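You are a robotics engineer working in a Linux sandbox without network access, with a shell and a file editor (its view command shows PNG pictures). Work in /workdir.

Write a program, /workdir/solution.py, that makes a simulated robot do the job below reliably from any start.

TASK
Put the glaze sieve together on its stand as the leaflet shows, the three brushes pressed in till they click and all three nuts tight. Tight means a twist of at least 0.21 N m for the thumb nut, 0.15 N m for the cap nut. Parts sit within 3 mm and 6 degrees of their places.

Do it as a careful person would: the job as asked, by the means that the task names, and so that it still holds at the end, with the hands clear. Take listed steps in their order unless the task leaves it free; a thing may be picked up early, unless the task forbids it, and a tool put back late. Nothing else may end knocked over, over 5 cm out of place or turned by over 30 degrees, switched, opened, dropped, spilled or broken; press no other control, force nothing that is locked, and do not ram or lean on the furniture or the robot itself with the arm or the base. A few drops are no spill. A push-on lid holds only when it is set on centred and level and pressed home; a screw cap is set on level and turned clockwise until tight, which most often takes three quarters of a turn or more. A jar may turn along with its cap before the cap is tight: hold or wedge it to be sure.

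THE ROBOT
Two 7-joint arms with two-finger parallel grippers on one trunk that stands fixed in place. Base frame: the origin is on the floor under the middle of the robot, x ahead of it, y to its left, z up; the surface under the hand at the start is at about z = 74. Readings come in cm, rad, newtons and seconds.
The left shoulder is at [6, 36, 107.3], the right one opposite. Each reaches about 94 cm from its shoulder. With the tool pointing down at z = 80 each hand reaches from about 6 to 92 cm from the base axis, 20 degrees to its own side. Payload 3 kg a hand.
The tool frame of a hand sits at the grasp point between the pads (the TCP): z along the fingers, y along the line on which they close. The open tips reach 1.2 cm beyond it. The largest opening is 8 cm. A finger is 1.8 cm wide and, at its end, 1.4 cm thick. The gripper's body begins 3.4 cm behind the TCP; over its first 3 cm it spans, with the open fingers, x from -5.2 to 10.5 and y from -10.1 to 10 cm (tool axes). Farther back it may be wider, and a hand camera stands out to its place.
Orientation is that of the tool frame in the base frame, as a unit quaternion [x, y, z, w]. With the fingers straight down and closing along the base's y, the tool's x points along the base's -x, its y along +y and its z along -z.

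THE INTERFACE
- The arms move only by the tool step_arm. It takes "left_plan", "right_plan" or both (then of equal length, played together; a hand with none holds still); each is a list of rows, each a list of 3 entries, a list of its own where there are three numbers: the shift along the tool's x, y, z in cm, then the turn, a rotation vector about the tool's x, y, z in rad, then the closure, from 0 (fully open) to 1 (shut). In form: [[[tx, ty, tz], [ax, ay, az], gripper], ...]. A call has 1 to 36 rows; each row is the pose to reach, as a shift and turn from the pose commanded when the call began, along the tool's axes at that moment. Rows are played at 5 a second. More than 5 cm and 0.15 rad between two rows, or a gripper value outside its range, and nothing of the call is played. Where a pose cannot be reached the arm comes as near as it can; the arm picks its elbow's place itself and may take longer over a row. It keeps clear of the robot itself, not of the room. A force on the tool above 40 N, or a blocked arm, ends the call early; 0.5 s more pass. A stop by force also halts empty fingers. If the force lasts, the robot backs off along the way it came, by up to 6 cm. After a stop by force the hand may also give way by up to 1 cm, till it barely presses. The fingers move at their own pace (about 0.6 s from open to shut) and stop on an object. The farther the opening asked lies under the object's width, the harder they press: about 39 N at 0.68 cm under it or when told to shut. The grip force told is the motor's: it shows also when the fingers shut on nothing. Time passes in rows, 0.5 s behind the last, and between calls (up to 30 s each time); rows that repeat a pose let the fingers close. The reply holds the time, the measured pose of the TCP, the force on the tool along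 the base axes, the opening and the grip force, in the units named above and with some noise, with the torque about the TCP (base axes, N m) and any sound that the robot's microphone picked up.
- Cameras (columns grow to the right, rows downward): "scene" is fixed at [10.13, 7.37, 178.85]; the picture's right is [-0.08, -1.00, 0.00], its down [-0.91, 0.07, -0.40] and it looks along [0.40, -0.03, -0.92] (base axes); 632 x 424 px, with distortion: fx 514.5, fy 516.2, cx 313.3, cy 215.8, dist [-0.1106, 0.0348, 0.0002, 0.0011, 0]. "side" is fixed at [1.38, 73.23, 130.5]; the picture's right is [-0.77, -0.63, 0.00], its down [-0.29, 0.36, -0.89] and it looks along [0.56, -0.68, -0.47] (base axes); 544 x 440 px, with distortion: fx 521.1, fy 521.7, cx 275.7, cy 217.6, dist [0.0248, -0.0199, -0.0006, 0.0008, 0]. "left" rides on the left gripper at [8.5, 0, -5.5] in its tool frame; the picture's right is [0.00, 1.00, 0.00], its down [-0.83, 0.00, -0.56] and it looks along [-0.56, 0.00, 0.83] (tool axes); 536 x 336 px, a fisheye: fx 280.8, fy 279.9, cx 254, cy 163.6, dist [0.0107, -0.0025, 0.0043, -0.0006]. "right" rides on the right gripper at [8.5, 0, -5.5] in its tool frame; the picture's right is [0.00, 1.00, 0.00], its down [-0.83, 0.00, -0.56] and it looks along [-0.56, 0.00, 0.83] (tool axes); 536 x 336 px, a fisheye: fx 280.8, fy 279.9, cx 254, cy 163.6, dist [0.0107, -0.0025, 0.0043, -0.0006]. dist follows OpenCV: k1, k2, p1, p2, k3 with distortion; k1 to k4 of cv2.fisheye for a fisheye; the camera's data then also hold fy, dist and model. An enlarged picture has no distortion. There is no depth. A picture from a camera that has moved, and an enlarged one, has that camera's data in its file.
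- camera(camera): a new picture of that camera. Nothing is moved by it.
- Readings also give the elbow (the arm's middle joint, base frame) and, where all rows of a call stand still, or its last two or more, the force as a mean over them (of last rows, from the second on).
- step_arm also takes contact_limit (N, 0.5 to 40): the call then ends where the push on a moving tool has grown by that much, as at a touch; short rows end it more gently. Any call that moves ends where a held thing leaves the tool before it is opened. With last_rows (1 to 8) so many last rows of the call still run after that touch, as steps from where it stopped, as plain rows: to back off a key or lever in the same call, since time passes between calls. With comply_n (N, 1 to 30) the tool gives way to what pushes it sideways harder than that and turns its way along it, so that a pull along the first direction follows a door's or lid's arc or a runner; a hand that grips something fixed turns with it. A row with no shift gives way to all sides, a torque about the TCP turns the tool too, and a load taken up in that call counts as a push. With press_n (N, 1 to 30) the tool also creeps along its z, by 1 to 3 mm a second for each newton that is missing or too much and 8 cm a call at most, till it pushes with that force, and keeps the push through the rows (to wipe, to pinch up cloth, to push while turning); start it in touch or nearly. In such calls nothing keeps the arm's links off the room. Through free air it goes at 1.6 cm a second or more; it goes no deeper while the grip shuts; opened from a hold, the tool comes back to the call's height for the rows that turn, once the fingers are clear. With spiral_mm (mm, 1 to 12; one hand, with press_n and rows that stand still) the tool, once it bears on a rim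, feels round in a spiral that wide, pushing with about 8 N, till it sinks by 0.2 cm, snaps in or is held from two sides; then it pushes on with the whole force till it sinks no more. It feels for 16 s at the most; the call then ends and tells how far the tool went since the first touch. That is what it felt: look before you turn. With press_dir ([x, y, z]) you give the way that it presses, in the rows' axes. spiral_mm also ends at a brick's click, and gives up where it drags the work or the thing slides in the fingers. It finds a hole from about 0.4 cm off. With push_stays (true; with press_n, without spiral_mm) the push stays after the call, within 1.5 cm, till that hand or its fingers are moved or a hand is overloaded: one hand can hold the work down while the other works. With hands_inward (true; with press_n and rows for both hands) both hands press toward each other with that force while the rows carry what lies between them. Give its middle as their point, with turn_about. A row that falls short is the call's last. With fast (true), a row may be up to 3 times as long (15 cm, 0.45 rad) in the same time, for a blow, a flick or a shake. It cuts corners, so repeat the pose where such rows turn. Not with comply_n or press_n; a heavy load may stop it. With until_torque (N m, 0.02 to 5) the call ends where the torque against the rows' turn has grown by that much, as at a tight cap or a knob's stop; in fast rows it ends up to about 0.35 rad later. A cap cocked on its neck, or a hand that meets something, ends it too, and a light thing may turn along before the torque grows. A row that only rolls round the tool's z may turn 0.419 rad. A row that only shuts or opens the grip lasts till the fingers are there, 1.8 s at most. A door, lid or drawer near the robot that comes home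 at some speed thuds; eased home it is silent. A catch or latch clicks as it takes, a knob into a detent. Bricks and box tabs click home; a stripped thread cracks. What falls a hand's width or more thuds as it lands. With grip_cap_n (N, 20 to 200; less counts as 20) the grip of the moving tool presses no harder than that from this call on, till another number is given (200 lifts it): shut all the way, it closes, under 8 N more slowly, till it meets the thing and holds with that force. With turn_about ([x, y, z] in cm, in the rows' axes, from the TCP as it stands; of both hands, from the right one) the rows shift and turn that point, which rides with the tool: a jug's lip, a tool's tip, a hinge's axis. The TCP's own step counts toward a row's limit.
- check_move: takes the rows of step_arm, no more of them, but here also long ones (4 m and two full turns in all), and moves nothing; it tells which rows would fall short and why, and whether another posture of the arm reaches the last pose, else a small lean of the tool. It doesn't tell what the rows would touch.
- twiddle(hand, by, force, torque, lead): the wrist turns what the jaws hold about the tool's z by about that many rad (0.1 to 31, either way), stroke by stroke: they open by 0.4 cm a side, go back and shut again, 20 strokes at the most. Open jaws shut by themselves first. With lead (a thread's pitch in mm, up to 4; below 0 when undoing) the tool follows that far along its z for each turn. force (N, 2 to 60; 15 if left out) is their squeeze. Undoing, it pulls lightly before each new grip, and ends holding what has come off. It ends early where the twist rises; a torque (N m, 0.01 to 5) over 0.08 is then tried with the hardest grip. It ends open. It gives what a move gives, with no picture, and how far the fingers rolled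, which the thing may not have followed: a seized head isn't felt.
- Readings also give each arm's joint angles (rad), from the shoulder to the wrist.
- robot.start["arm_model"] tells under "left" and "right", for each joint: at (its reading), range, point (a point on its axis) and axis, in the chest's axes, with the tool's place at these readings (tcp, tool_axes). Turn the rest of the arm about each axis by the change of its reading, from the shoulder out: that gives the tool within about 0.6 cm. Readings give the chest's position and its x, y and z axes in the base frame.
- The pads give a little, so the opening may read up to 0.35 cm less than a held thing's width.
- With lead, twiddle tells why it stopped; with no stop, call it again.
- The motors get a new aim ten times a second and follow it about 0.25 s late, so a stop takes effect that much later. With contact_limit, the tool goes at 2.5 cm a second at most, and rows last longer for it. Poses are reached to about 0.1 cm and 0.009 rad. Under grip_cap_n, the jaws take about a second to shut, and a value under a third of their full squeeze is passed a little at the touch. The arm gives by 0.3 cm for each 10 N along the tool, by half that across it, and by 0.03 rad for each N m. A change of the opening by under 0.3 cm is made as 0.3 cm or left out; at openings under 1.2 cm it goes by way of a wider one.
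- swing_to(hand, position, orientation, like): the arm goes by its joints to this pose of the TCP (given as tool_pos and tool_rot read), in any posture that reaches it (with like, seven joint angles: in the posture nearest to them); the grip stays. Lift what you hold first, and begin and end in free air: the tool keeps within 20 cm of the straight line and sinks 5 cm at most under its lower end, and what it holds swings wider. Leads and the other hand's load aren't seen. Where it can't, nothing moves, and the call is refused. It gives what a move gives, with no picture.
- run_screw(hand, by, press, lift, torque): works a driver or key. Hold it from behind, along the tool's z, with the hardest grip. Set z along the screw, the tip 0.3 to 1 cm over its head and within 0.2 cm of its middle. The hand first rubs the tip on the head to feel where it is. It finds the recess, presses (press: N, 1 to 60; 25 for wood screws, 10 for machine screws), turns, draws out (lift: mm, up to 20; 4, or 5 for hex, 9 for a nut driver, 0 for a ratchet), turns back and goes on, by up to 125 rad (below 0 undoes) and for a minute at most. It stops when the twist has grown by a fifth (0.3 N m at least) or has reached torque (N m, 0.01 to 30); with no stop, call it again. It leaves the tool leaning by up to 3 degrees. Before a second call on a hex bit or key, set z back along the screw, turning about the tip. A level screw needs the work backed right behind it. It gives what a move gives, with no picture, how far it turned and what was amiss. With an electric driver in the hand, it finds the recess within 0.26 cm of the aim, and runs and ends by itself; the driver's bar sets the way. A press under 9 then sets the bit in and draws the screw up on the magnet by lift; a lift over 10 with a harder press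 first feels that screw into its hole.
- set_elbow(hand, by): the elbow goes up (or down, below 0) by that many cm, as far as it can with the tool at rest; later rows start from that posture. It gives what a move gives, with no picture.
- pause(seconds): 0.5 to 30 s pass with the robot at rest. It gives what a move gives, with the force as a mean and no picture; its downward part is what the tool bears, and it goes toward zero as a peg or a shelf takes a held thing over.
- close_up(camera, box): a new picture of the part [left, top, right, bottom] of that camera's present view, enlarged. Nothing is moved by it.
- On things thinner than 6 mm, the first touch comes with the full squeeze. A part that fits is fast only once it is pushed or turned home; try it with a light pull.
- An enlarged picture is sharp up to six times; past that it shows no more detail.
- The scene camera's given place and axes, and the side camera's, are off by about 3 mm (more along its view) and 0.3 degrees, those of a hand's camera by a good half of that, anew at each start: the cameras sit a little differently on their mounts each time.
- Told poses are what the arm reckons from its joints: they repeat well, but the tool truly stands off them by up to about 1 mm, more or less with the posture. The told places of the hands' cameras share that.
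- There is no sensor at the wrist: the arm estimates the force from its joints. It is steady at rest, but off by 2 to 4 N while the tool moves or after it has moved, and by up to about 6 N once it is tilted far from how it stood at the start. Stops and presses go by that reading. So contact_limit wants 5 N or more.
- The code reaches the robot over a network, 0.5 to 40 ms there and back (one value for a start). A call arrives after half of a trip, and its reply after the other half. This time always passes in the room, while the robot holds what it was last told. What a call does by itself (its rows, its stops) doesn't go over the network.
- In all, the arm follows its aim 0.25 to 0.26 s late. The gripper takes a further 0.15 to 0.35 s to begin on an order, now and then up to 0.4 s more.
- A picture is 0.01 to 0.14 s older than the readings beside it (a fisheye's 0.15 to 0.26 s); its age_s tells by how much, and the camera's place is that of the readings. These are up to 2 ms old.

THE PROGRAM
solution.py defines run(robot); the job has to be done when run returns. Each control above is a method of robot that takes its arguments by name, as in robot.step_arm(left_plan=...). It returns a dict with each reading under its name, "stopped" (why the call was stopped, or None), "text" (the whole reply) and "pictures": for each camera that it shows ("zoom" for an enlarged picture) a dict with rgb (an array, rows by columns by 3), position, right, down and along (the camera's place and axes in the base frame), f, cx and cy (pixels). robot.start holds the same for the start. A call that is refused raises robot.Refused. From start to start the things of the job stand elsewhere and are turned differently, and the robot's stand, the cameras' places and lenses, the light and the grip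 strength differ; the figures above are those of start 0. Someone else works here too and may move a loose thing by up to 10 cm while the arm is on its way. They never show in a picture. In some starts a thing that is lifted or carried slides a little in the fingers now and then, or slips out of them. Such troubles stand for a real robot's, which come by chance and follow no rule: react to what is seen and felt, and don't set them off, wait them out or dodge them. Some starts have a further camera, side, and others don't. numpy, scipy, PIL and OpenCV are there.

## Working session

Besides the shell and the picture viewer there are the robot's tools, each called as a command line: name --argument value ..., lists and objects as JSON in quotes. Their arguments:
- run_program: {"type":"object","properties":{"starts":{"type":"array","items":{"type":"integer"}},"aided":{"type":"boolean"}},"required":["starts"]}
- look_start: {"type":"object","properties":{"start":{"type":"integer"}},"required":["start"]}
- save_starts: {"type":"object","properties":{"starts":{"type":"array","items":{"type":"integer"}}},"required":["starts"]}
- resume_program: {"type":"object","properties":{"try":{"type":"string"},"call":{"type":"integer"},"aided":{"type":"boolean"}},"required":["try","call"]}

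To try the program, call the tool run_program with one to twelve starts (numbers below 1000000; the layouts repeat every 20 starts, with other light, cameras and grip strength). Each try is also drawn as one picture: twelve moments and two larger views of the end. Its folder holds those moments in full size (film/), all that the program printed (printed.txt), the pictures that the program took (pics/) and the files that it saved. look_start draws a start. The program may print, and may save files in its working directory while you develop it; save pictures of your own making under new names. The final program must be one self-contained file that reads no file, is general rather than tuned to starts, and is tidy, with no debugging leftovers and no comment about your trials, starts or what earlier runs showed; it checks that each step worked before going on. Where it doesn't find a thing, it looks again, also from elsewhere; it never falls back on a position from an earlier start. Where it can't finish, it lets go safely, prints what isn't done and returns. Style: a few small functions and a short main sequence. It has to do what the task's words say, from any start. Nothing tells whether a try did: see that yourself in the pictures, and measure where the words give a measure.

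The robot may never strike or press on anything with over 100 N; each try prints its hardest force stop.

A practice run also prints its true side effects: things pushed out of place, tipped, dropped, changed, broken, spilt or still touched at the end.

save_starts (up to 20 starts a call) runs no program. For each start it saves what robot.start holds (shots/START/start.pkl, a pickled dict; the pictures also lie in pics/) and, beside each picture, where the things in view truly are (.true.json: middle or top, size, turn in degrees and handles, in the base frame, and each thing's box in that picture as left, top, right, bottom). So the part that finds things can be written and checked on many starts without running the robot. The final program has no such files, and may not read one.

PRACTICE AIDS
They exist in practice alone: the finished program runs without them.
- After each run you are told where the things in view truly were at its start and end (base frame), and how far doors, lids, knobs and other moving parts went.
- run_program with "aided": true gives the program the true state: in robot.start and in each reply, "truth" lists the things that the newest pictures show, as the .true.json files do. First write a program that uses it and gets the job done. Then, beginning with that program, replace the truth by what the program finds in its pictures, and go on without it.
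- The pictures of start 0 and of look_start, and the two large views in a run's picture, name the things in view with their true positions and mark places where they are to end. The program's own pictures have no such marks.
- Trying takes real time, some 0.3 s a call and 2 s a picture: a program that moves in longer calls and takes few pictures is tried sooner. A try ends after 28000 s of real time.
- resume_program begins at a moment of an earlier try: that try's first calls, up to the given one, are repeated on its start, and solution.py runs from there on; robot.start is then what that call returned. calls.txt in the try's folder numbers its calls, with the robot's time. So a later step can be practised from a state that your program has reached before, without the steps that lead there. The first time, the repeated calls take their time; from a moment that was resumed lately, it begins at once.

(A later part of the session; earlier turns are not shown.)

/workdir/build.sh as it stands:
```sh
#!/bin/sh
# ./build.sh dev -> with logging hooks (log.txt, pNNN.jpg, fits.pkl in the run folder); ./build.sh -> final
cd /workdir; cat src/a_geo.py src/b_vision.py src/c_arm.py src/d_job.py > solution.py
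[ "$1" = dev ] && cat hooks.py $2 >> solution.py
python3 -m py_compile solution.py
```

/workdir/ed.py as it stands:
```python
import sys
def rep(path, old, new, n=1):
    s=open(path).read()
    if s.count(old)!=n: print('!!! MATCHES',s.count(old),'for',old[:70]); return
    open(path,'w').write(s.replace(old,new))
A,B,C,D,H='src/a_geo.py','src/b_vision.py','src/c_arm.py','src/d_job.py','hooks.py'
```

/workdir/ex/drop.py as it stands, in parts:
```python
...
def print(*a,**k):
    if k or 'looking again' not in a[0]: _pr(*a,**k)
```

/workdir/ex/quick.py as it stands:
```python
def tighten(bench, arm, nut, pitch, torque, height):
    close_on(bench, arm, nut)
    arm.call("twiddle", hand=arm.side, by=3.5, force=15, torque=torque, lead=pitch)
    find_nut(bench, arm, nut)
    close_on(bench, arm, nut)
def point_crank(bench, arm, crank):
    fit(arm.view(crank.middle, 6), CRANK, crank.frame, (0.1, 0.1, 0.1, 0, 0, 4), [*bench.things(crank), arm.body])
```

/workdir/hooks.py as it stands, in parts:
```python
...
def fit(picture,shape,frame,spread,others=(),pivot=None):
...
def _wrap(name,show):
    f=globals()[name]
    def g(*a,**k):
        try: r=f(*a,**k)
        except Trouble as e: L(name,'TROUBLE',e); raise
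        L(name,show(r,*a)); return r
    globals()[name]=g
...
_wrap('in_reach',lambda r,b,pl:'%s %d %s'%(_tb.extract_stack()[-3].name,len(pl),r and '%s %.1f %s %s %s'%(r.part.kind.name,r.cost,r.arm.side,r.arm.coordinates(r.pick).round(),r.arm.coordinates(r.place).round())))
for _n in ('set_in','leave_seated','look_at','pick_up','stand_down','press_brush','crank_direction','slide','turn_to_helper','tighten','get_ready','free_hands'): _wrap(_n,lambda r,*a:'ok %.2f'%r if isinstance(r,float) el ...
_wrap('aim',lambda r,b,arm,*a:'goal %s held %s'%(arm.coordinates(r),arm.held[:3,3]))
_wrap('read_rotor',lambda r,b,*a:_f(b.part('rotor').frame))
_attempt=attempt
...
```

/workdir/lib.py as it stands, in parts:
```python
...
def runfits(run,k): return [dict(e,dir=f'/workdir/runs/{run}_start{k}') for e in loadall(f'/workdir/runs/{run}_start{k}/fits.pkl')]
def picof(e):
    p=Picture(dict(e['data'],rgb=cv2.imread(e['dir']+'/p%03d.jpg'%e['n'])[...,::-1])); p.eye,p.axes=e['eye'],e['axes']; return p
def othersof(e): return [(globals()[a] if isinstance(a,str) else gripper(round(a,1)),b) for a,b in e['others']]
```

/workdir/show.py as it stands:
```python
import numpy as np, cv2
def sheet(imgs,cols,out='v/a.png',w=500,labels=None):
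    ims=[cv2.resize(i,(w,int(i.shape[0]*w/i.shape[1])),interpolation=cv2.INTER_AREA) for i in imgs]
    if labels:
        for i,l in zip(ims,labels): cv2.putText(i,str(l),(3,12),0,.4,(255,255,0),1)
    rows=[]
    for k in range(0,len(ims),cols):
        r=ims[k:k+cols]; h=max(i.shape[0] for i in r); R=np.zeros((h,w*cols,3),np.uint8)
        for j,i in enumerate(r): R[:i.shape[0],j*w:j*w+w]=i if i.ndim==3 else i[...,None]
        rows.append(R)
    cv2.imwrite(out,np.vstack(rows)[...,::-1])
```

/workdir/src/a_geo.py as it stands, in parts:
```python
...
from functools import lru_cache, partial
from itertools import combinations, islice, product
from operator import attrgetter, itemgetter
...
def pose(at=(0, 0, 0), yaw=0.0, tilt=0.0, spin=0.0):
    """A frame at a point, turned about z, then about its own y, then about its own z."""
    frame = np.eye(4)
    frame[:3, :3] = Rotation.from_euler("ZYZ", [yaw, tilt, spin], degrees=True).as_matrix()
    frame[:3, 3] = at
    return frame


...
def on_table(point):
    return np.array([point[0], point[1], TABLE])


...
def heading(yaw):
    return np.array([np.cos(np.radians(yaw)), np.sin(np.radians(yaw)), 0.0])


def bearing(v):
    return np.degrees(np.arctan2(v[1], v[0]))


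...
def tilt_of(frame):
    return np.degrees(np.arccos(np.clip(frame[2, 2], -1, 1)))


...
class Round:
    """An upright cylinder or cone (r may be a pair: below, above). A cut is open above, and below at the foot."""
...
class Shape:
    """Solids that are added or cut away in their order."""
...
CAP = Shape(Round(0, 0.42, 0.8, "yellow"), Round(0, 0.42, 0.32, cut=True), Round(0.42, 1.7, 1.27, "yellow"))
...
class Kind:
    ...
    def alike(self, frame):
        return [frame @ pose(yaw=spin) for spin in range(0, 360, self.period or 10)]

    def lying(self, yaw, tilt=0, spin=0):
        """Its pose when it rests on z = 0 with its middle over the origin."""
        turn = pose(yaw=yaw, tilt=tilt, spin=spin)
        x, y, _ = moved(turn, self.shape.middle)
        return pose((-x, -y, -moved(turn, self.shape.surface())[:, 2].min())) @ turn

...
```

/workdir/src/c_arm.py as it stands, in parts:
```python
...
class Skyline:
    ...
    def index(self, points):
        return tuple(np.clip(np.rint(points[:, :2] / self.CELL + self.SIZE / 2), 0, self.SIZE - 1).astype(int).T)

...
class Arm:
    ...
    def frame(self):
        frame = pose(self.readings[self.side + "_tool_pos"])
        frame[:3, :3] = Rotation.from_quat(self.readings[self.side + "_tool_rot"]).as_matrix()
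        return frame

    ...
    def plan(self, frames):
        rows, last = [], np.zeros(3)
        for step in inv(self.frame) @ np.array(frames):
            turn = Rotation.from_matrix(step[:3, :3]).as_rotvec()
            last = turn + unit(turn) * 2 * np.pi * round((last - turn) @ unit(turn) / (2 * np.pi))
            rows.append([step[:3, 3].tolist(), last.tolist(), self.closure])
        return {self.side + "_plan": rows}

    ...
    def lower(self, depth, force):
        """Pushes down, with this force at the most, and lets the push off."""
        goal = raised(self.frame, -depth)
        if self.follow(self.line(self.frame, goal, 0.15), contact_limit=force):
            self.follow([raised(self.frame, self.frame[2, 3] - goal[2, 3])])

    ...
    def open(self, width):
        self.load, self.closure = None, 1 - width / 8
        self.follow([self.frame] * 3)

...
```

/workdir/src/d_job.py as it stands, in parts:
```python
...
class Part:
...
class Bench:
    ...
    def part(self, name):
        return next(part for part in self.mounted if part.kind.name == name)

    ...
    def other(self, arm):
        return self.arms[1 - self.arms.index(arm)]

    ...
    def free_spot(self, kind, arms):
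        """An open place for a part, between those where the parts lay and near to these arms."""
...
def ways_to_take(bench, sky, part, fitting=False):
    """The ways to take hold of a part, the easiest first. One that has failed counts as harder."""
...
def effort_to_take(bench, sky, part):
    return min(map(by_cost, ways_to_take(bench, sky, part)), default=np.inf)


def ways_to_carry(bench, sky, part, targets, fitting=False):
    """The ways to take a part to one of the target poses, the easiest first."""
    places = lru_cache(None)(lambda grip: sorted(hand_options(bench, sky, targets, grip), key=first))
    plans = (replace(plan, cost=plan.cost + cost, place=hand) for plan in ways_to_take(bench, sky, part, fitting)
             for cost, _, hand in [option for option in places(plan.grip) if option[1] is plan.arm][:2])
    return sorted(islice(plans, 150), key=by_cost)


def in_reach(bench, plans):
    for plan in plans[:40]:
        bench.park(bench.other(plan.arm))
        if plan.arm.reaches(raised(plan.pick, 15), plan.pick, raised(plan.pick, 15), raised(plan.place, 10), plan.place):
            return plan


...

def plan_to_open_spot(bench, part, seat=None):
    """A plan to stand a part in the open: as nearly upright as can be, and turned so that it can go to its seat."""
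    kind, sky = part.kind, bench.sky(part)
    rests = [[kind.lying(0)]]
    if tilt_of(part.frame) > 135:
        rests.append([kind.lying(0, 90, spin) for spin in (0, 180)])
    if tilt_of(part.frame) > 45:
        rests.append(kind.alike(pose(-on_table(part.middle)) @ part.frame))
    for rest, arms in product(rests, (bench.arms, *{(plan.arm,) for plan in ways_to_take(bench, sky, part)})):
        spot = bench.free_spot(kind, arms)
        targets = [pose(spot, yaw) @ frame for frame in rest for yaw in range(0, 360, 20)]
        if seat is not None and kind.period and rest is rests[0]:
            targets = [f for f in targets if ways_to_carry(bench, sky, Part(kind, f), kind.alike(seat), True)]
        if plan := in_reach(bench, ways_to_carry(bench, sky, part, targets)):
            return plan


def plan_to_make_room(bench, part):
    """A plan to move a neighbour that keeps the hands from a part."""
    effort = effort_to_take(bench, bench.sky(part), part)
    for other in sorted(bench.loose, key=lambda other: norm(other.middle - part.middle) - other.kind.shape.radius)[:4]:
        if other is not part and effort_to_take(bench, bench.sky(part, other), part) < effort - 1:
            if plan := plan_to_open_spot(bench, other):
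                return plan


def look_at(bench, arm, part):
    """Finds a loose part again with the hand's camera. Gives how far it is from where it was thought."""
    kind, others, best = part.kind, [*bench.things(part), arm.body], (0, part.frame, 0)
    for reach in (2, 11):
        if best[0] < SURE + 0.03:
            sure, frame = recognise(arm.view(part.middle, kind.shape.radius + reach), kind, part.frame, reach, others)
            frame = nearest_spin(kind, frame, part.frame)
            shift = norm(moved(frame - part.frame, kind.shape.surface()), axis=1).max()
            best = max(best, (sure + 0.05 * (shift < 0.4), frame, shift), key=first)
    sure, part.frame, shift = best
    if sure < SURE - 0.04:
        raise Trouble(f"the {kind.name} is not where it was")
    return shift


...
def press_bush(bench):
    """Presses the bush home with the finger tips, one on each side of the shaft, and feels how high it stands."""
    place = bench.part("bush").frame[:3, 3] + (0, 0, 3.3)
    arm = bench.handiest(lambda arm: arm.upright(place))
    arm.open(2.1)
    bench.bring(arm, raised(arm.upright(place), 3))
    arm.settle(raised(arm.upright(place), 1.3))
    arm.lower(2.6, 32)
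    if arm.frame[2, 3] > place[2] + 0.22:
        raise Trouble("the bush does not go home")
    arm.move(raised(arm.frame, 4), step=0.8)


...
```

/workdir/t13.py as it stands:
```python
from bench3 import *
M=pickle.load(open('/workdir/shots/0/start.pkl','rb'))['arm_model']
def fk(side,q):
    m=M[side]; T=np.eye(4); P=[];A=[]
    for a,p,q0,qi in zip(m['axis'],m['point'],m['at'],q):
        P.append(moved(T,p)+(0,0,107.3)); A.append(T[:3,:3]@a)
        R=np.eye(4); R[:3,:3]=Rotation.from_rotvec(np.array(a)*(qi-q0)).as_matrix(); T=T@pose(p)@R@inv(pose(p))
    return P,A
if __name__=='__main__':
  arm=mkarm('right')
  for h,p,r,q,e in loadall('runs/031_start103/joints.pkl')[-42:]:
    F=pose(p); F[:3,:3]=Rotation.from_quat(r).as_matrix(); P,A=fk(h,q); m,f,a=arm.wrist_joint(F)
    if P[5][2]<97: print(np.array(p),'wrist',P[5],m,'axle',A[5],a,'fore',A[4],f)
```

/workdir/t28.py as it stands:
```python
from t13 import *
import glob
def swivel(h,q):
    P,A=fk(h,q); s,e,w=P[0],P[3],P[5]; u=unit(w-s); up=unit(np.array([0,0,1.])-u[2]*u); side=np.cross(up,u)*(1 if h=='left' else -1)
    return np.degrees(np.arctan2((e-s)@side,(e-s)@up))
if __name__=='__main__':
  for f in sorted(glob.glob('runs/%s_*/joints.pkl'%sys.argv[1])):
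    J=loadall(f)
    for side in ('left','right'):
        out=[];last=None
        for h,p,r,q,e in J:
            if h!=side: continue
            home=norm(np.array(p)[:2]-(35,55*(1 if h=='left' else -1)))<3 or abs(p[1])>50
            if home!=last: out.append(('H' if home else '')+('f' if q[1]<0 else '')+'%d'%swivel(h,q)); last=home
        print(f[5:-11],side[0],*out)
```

```bash
cd /workdir && python3 - <<'E'
from ed import *
s=open(D).read()
a=s.index('def plan_to_open_spot'); b=s.index('def look_at')
s=s[:a]+'''def plan_to_open_spot(bench, part, seat=None):
    """A plan to stand a part in the open: as nearly upright as can be, and turned so that it can be taken on."""
    kind, sky = part.kind, bench.sky(part)
    rests = [[kind.lying(0)]]
    if tilt_of(part.frame) > 135:
        rests.append([kind.lying(0, 90, spin) for spin in (0, 180)])
    if tilt_of(part.frame) > 45:
        rests.append(kind.alike(pose(-on_table(part.middle)) @ part.frame))
    takers = (bench.arms, *{(plan.arm,) for plan in ways_to_take(bench, sky, part)})
    for (better, rest), arms in product(zip([[], *rests], rests), takers):
        spot = bench.free_spot(kind, arms)
        turns = [pose(spot, yaw) for yaw in range(0, 360, 20)]
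        if better or seat is not None and kind.period:
            onward = [turn @ frame for frame in better for turn in turns] or kind.alike(seat)
            turns = [turn for turn in turns if ways_to_carry(bench, sky, Part(kind, turn @ rest[0]), onward, not better)]
        if plan := in_reach(bench, ways_to_carry(bench, sky, part, [turn @ frame for frame in rest for turn in turns])):
            return plan


def plan_to_make_room(bench, part):
    """A plan to move a neighbour that, alone or with a second one, keeps the hands from a part."""
    effort = effort_to_take(bench, bench.sky(part), part)
    near = sorted((other for other in bench.loose if other is not part),
                  key=lambda other: norm(other.middle - part.middle) - other.kind.shape.radius)[:4]
    for group in (*permutations(near, 1), *permutations(near, 2)):
        if effort_to_take(bench, bench.sky(part, *group), part) < effort - 1:
            if plan := plan_to_open_spot(bench, group[0]):
                return plan


'''+s[b:]
open(D,'w').write(s)
rep(A,"islice, product","islice, permutations, product")
E
export OMP_NUM_THREADS=1; (python3 t22.py 1 > v/o1; python3 bench3.py 0 > v/o3) & python3 t22.py 2 > v/o2; python3 bench3.py 1 > v/o4; wait; cat v/o1 v/o2; cat v/o3 v/o4 | grep -c FAIL; cat v/o3 v/o4 | grep '^\(4\|16\|5\) '
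```

```text
9 rotor (108.6, 60) [-15. -20.] l-16>-16 t108>l54>-54 t0>l0 18s
10 rotor (108.6, 60) [-13. -21.] r54>-54 t0>l0 4s
9 rotor (108.6, 60) [-18. -17.] l54>-54 t0>l0 4s
15 rotor (108.6, 60) [-15. -12.] r-16>-16 t108>l54>-54 t0>r0 12s
9 brush (78, 0) [-15. -38.] r-23>55 t0>r10 0s
9 brush (78, 0) [-20. -30.] r51>-27 t0>l10 0s
8 brush (90, 0) [-16. -35.] r55>-35 t0>l10 0s
12 brush (90, 0) [11. -8.] r-10(8)>-30 t90>l58>-20 t0>r10 2s
15 brush (180, 0) [ 8. 11.] l55(8)>-35 t89>r-23(9)>55 t0>r10 2s
17 brush (180, 0) [ 12. -10.] l5(12)>5 t179>r-35>55 t89>r-23(7)>55 t0>l10 13s
7 bush (68, 0) [ -8. -42.] r58 0s
3 bush (68, 0) [-11. -39.] r-13>55 t0>r0 0s
5 bush (90, 0) [-17. -33.] r-35>55 t0>l0 0s
14 bush (90, 0) [ -8. -19.] r-15>-14 t90>r-35>55 t0>r0 2s
6 bush (180, 0) [  8. -38.] r-35>55 t89>r-35>55 t0>l0 2s
17 bush (180, 0) [-17. -30.] l-35>55 t89>l-35>55 t0>l0 3s
5 thumb nut (90, 0) [-12.   8.] l45>45 t89>l-35(8) 3s
4 thumb nut (90, 0) [14. -8.] r-5>-5 t90>l-35 1s
0 thumb nut (180, 0) [13. 13.] l-35>55 t89>r55 2s
13 thumb nut (180, 0) [-6. -2.] FAIL 7s
0 crank (90, 90) [19. -8.] FAIL 1s
14 crank (90, 90) [ -5. -27.] l-35(9)>55 t0>r-10 0s
15 crank (90, -90) [ -8. -33.] r55>-35 t0>r0 0s
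19 crank (90, -90) [-12.  -5.] l55(7)>-35 t0>r0 0s
1 cap nut (90, 0) [-7.  8.] FAIL 2s
8 cap nut (90, 0) [-15.  -7.] l55 0s
2 cap nut (180, 0) [-16.   5.] r-35>55 t89>r55 2s
2 cap nut (180, 0) [-13.   5.] r-35>55 t89>r55 2s
16 rotor (108.6, 60) [-18. -23.] r54>-54 t0>r0 4s
5 rotor (108.6, 60) [ -9. -25.] r14>13 t108>r54>-54 t0>l0 14s
4 rotor (108.6, 60) [  6. -25.] FAIL 5s
13 rotor (108.6, 60) [-11. -17.] l-6>-6 t108>l54>-54 t0>r-10 12s
7 brush (78, 0) [-22. -36.] r58>-20 t0>r10 0s
7 brush (78, 0) [-18. -41.] r-23>55 t0>r10 0s
11 brush (90, 0) [13.  5.] l10(15)>30 t90>l-23>55 t0>l10 2s
13 brush (90, 0) [  2. -17.] r-25>-25 t89>r58>-20 t0>l10 3s
11 brush (180, 0) [21.  5.] l-45>-45 t0>l45(12)>45 t179>l55>-35 t90>r-23>55 t0>l10 17s
10 brush (180, 0) [  3. -32.] r55>-35 t90>l-23>55 t0>r10 5s
12 bush (68, 0) [-14. -10.] r-27>-27 t68>r48(9) 2s
6 bush (68, 0) [ 14. -44.] r-13>55 t0>l0 0s
8 bush (90, 0) [  3. -29.] r-35>55 t0>r-10 0s
7 bush (90, 0) [-13. -36.] r-35>55 t0>r0 0s
3 bush (180, 0) [ -8. -36.] r-35>55 t89>r-35>55 t0>r0 3s
2 bush (180, 0) [  0. -18.] r-35>55 t89>l-35>55 t0>r0 2s
10 thumb nut (90, 0) [-19.  13.] l55 0s
19 thumb nut (90, 0) [-13. -19.] l-35(9) 0s
0 thumb nut (180, 0) [10. 10.] l-35>55 t89>r55 2s
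5 thumb nut (180, 0) [-15.  17.] l55>-35 t89>r-35(8) 3s
19 crank (90, 90) [-12.  -7.] r-25>-25 t89>l55>-35 t0>l0 1s
7 crank (90, 90) [ 17. -34.] r55>-35 t0>r0 0s
13 crank (90, -90) [15. -2.] FAIL 1s
18 crank (90, -90) [11.  7.] FAIL 0s
2 cap nut (90, 0) [-11.  -3.] l-35>-35 t89>l55 2s
13 cap nut (90, 0) [-24.  -2.] l-35 0s
1 cap nut (180, 0) [-8. 11.] l55>-35 t89>r-35(8) 2s
12 cap nut (180, 0) [-12. -37.] r-35>55 t89>r-35 3s
0
4 L-45(9)>HO>R10(13)>TH>sc:l-20 ro:r0 br:r10 br:r10 br:r10(7) ho:r55 br:slide[-2. -0.],r(15)>r-24(7) bu:r0 th:r0 th:r-20 cr:r0>cr>r0 ca:r0
16 sc:l0 ro:r-10 br:r10 br:r10 br:r10 ho:l55 br:slide[-6. -3.],r(13)>r-24 bu:r0 th:l10 th:l0 cr:r0 ca:r-10
5 L0>CR>L10>BR>R-20(7)>CA>sc:l0 ro:l0 br:l10 br:l10 br:l10 ho:l55 br:r-24(7) bu:r-20 th:l0 th:l-20 cr:l0 ca:l-10
```

```bash
cd /workdir && sed -i '/^def point_crank/,$d' ex/quick.py; ./build.sh dev; python3 -m pyflakes solution.py 2>&1 | head
```

```text
python3.13: No module named pyflakes
```

run_program --starts '[210,206]' --aided true

```text
start 210: the program ran to its end; ended at 1430 s after 650 calls; force stops 2, the hardest at 40 N; side effects: none; picture: runs/038_start210/film.png
truly, at the start (base frame, cm): mesh screen middle [49.1, 31.5, 75.8], turned -13.0 degrees; brush rotor middle [39.4, -20.0, 78.9], turned 61.0 degrees; sieve hopper middle [67.1, 18.9, 77.0], turned -16.0 degrees; sieve bridge middle [61.4, -20.9, 74.6], turned -180.0 degrees; brass bush middle [47.3, -26.6, 75.1], turned 155.0 degrees; sieve crank middle [72.9, -38.3, 76.3], turned -152.0 degrees; sieve brush middle [48.7, -32.1, 75.7], turned -120.0 degrees; sieve brush middle [72.4, -1.8, 75.7], turned -143.0 degrees; sieve brush middle [62.9, -38.3, 75.7], turned 79.0 degrees; thumb nut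 middle [44.0, 8.4, 74.7], turned 161.0 degrees; thumb nut middle [43.2, 1.0, 74.7], turned 123.0 degrees; cap nut middle [68.8, 4.2, 74.9], turned -27.0 degrees; catch bowl middle [57.4, -2.3, 76.3], turned -11.0 degrees
truly, at the end (base frame, cm): mesh screen middle [57.4, -2.3, 82.2], turned -33.0 degrees; brush rotor middle [58.3, -2.5, 87.1], turned -104.0 degrees; sieve hopper middle [57.4, -2.3, 84.0], turned -19.0 degrees; sieve bridge middle [57.4, -2.4, 87.6], turned 79.0 degrees; brass bush middle [57.5, -2.3, 88.2], turned 176.0 degrees; sieve crank middle [57.1, -4.8, 91.9], turned -99.0 degrees; sieve brush middle [60.7, -3.2, 82.6], turned 167.0 degrees; sieve brush middle [55.2, -4.7, 82.6], turned 144.0 degrees; sieve brush middle [56.6, 0.8, 82.6], turned 142.0 degrees; thumb nut middle [59.1, 7.2, 89.0], turned 146.0 degrees; thumb nut middle [55.6, -11.9, 89.0], turned 179.0 degrees; cap nut middle [57.5, -2.3, 91.7], turned 49.0 degrees
the hopper slipped out of the fingers; looking again
The sieve is together.
real 1364 s

start 206: the program ran to its end; ended at 1551 s after 735 calls; force stops 0; side effects: none; picture: runs/038_start206/film.png
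truly, at the start (base frame, cm): mesh screen middle [53.6, 22.3, 75.8], turned 107.0 degrees; brush rotor middle [45.3, -23.6, 78.9], turned 113.0 degrees; sieve hopper middle [86.7, 28.8, 77.0], turned 65.0 degrees; sieve bridge middle [64.4, -22.8, 74.6], turned -29.0 degrees; brass bush middle [71.0, -36.6, 75.1], turned 55.0 degrees; sieve crank middle [53.1, 5.7, 76.3], turned -177.0 degrees; sieve brush middle [76.4, 8.5, 75.7], turned -4.0 degrees; sieve brush middle [53.8, -3.5, 75.7], turned -127.0 degrees; sieve brush middle [75.8, -5.6, 75.7], turned 41.0 degrees; thumb nut middle [56.2, -12.1, 74.7], turned 48.0 degrees; thumb nut middle [71.0, 29.9, 74.7], turned -104.0 degrees; cap nut middle [76.1, 13.3, 74.9], turned -59.0 degrees; catch bowl middle [65.3, 4.1, 76.3], turned -7.0 degrees
truly, at the end (base frame, cm): mesh screen middle [65.4, 4.2, 82.2], turned 101.0 degrees; brush rotor middle [66.2, 4.0, 87.1], turned -100.0 degrees; sieve hopper middle [65.3, 4.2, 84.0], turned 71.0 degrees; sieve bridge middle [65.3, 4.2, 87.6], turned 83.0 degrees; brass bush middle [65.4, 4.2, 88.2], turned 70.0 degrees; sieve crank middle [65.2, 1.7, 91.9], turned -95.0 degrees; sieve brush middle [68.6, 3.6, 82.6], turned 136.0 degrees; sieve brush middle [63.2, 1.7, 82.6], turned -118.0 degrees; sieve brush middle [64.2, 7.3, 82.6], turned -36.0 degrees; thumb nut middle [64.0, -5.5, 89.0], turned 97.0 degrees; thumb nut middle [66.5, 13.7, 89.0], turned 164.0 degrees; cap nut middle [65.4, 4.2, 91.7], turned 86.0 degrees
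the bush slipped out of the fingers; looking again
The sieve is together.
real 1405 s
```

```bash
cd /workdir && for k in 210 206; do grep "passed its\|leant" runs/038_start$k/log.txt | cut -c1-200; W=150 ./lg 038 $k "MOUNT bush" 200 | sed '/MOUNT left thumb/,$d' | tail -9;  W=220 ./lg 038 $k "MOUNT turning" 20; grep -c elbow runs/038_start$k/log.txt; done; OMP_NUM_THREADS=1 python3 t28.py 038
```

```text
 203  248   step_arm 192 right {'contact_limit': 22} [59.41, -0.01, 85.51] F [0.2, 1.4, 1.1] w 0.99 ['heard: snap', 'stopped in row 11 (right hand): the force on the tool passed its limit at 40 N (the
 284  357   step_arm 262 right {'contact_limit': 22} [58.41, -5.12, 85.49] F [1.4, 1.2, 0.9] w 1.0 ['heard: snap', 'stopped in row 12 (right hand): the force on the tool passed its limit at 40 N (the 
 434 539 fit find_seat p096 BRIDGE 0.81 [57.42 -2.46 87. ] y-100.9 t0.0 d [ 0.01 -0.02 0. ] ERR [ 0.02 -0.06 0. ] y79 t0
 434 539 aim goal [57.43 -2.43 89.53 79.77 0.22 -0.36] held [0.05 0. 2.53]
 442 547 step_arm 390 right {'cl': 10} [57.47, -2.38, 90.34] F [-0.5, -0.2, -0.1] w 2.9 ["row 35 (right hand): CONTACT
 442 547 set_in ok
 445 551 fit is_seated p097 BUSH 0.45 [57.52 -2.54 87.04] y19.8 t2.0 d [ 0.11 -0.08 0.04] ERR [-0.01 -0.24 -0.86] y176 t1
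 445 551 fit is_seated p097 BUSH 0.86 [57.41 -2.33 87.79] y19.9 t0.5 d [-0. 0.13 -0.02] ERR [-0.08 -0.04 -0.11] y176 t1
 445 551 leave_seated ok
 445 551 === MOUNT pressing the bush in call 394
 456 564 step_arm 403 right {'cl': 32} [57.45, -2.4, 90.46] F [-6.5, -3.7, 28.2] w 2.13 []
1317 1378 === MOUNT turning the crank to the right call 630
1321 1386 fit crank_direction p131 CRANK 0.59 [57.54 -2.31 89.7 ] y108.1 t0.0 d [-0.12 0.11 0. ] ERR [0.05 0.11 0.1 ] y107 t0
1321 1386 crank_direction ok -251.92
1325 1395 elbow right [57.38, -2.42, 96.59] [-0.12 0.41 0.76]
1327 1398 fit find_nut p132 CAP 0.70 [57.39 -2.72 90.95] y40.6 t0.0 d [-0.16 -0.25 0.17] ERR [-0.1 -0.31 0.1 ] y-104 t0
1360 1422 twiddle 647 right {'by': 3.6099121188993393} [57.52, -2.35, 92.48] F [0.0, 1.5, -0.7] w 4.04 ['fingers rolled: 3.613', 'strokes: 3']
1364 1429 fit crank_direction p133 CRANK 0.60 [57.53 -2.24 89.7 ] y-99.6 t0.0 d [0.08 0.18 0. ] ERR [0. 0.05 0.1 ] y-99 t0
1364 1429 crank_direction ok -99.63
1364 1429 free_hands ok
10
 487 621 fit find_seat p098 BRIDGE 0.79 [65.31 4.06 87. ] y-97.3 t0.0 d [0. 0. 0.] ERR [ 0.01 -0.04 0. ] y83 t0
 487 621 aim goal [ 65.3 4.03 89.64 53.05 0.57 -10.09] held [ 0.44 -0.02 2.6 ]
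 499 630 step_arm 435 right {'cl': 10} [65.38, 4.13, 90.08] F [0.8, -1.0, 1.9] w 2.86 ["row 36 (right hand): CONTACT
 499 630 set_in ok
 502 634 fit is_seated p099 BUSH 0.88 [65.31 4.12 87.39] y13.1 t2.6 d [0.01 0.06 0.39] ERR [ 0.05 -0.05 -0.11] y70 t3
 502 634 fit is_seated p099 BUSH 0.91 [65.31 4.11 87.4 ] y13.1 t2.6 d [ 0. 0.05 -0.04] ERR [ 0.04 -0.06 -0.1 ] y70 t3
 502 634 leave_seated ok
 502 634 === MOUNT pressing the bush in call 439
 513 647 step_arm 447 right {'cl': 32} [65.4, 4.14, 90.47] F [-2.0, -3.4, 23.1] w 2.08 []
1356 1496 === MOUNT turning the crank to the right call 715
1360 1504 fit crank_direction p137 CRANK 0.58 [65.36 4.2 89.7 ] y-132.1 t0.0 d [ 0. -0.11 0. ] ERR [-0.05 0.01 0.1 ] y-132 t0
1360 1504 crank_direction ok -132.11
1364 1513 elbow left [65.57, 4.35, 98.25] [0.07 0.52 0.5 ]
1367 1517 fit find_nut p138 CAP 0.71 [65.35 4.13 90.62] y21.1 t0.0 d [-0. -0.06 -0.1 ] ERR [ 0.06 -0.07 -0.23] y48 t0
1400 1541 twiddle 731 left {'by': 5.639967905147792} [65.34, 4.19, 92.1] F [-1.1, 0.2, -1.3] w 4.06 ['fingers rolled: 5.637', 'strokes: 3']
1402 1543 elbow left [65.3, 4.18, 98.47] [0. 0.53 0.59]
1405 1551 fit crank_direction p139 CRANK 0.61 [65.35 4.2 89.7 ] y-94.6 t0.0 d [-0. -0.11 0. ] ERR [-0.05 -0.05 0.1 ] y-95 t0
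1405 1551 crank_direction ok -94.57
1405 1551 free_hands ok
15
038_start206 l 0 Hf16 9 Hf9 6 Hf18 5 Hf28 0 Hf12 0 Hf-1 14 Hf-6 19 Hf-8
038_start206 r f-2 Hf15 f0 Hf23 3 Hf33 -24 Hf16 3 Hf11 2 Hf10 13 Hf-16
038_start210 l f-1 Hf19 1 Hf9 0 Hf12 -1 Hf19 4 Hf0 f80 Hf-3
038_start210 r f-1 Hf17 7 Hf9 8 Hf1 f-2 Hf24 10 Hf12 5 Hf27 4 Hf-12 19 Hf1
```

```bash
cd /workdir && cat > t32.py <<'E'
from lib import *
import collections
R=collections.defaultdict(list)
CAP2=Shape(Round(0, 0.42, 0.8, "yellow"), Round(0, 0.42, 0.32, cut=True), Round(0.42, 1.7, 1.29, "yellow"))
for run,k in [('035',k) for k in (205,207,213,216,218)]+[('038',k) for k in (206,210)]:
    for e in runfits(run,k):
        if e['who']=='is_seated': base=e['frame']
        if e['who']=='find_nut':
            sh=globals()[e['shape']]; t=min((t for t in e['truth'] if 'nut' in t['name']),key=lambda t:norm(t['centre']-e['out'][:3,3])); c=np.r_[t['centre'][:2],t['foot_top_z'][0]]; p=picof(e)
            u=heading(bearing(p.eye-c)); M=np.array([u,np.cross((0,0,1),u),(0,0,1)])
            R[e['shape'],'now'].append(M@(e['out'][:3,3]-c)); F=e['frame'].copy(); F[:2,3]=base[:2,3]; R[e['shape'],'base'].append(M@(F[:3,3]-c))
            for s in (.1,.04): R[e['shape'],s].append(M@(fit(p,sh,F,(s,s,.25,0,0,0),othersof(e))[0][:3,3]-c))
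            if sh is CAP: R['CAP2'].append(M@(fit(p,CAP2,F,(.1,.1,.25,0,0,0),othersof(e))[0][:3,3]-c))
for k,v in R.items(): v=np.array(v); print(k,len(v),v.mean(0),v.std(0),abs(v).max(0))
E
OMP_NUM_THREADS=1 python3 t32.py
```

```text
('NUT', 'now') 56 [-0.08 -0.   -0.14] [0.05 0.04 0.05] [0.22 0.13 0.26]
('NUT', 'base') 56 [0.02 0.02 0.09] [0.09 0.09 0.08] [0.25 0.26 0.23]
('NUT', 0.1) 56 [-0.06 -0.   -0.13] [0.08 0.04 0.07] [0.26 0.13 0.27]
('NUT', 0.04) 56 [-0.    0.01 -0.09] [0.08 0.06 0.07] [0.25 0.19 0.27]
('CAP', 'now') 34 [ 0.02 -0.04 -0.07] [0.08 0.07 0.07] [0.33 0.18 0.2 ]
('CAP', 'base') 34 [ 0.01 -0.05  0.07] [0.15 0.18 0.09] [0.34 0.35 0.29]
('CAP', 0.1) 34 [ 0.04 -0.04 -0.06] [0.11 0.07 0.09] [0.38 0.18 0.22]
('CAP', 0.04) 34 [ 0.02 -0.03 -0.07] [0.14 0.11 0.12] [0.34 0.3  0.32]
CAP2 34 [ 0.03 -0.03 -0.08] [0.15 0.07 0.11] [0.32 0.15 0.3 ]
```

```bash
cd /workdir && python3 - <<'E'
from ed import *
rep(D,"(0, 0, 3.3)\n","(0, 0, 3.45)\n")
rep(D,'''place), 1.3))
    arm.lower(2.6, 32)
    if arm.frame[2, 3] > place[2] + 0.22:''','''place), 1.2))
    arm.lower(2.8, 32)
    if arm.frame[2, 3] > place[2] + 0.2:''')
rep(H,"'press_brush',","'press_brush',")
rep(H,"_wrap('read_rotor'","_wrap('press_bush',lambda r,b:[a.frame[2,3]-4 for a in b.arms])\n_wrap('read_rotor'")
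E
./build.sh dev; cat > ends.py <<'E'
# ends.py RUN: events worth a look in each try
import sys,glob,re
for d in sorted(glob.glob('runs/%s_*'%sys.argv[1])):
    print('==',d[5:])
    name=''
    for l in open(d+'/log.txt'):
        if 'MOUNT' in l: name=l.split('MOUNT ')[1].split(' call')[0]
        if re.search('leant|blocked|REFUSED|SWING|out of reach|thud|crack|press_bush',l) or 'passed its' in l and 'pressing' not in name or 'TROUBLE' in l and l.split()[2] not in('aim','look_at'):
            print('  ',name,'|',re.sub(' +',' ',l.strip())[:170])
E
```

```text
(no output)
```

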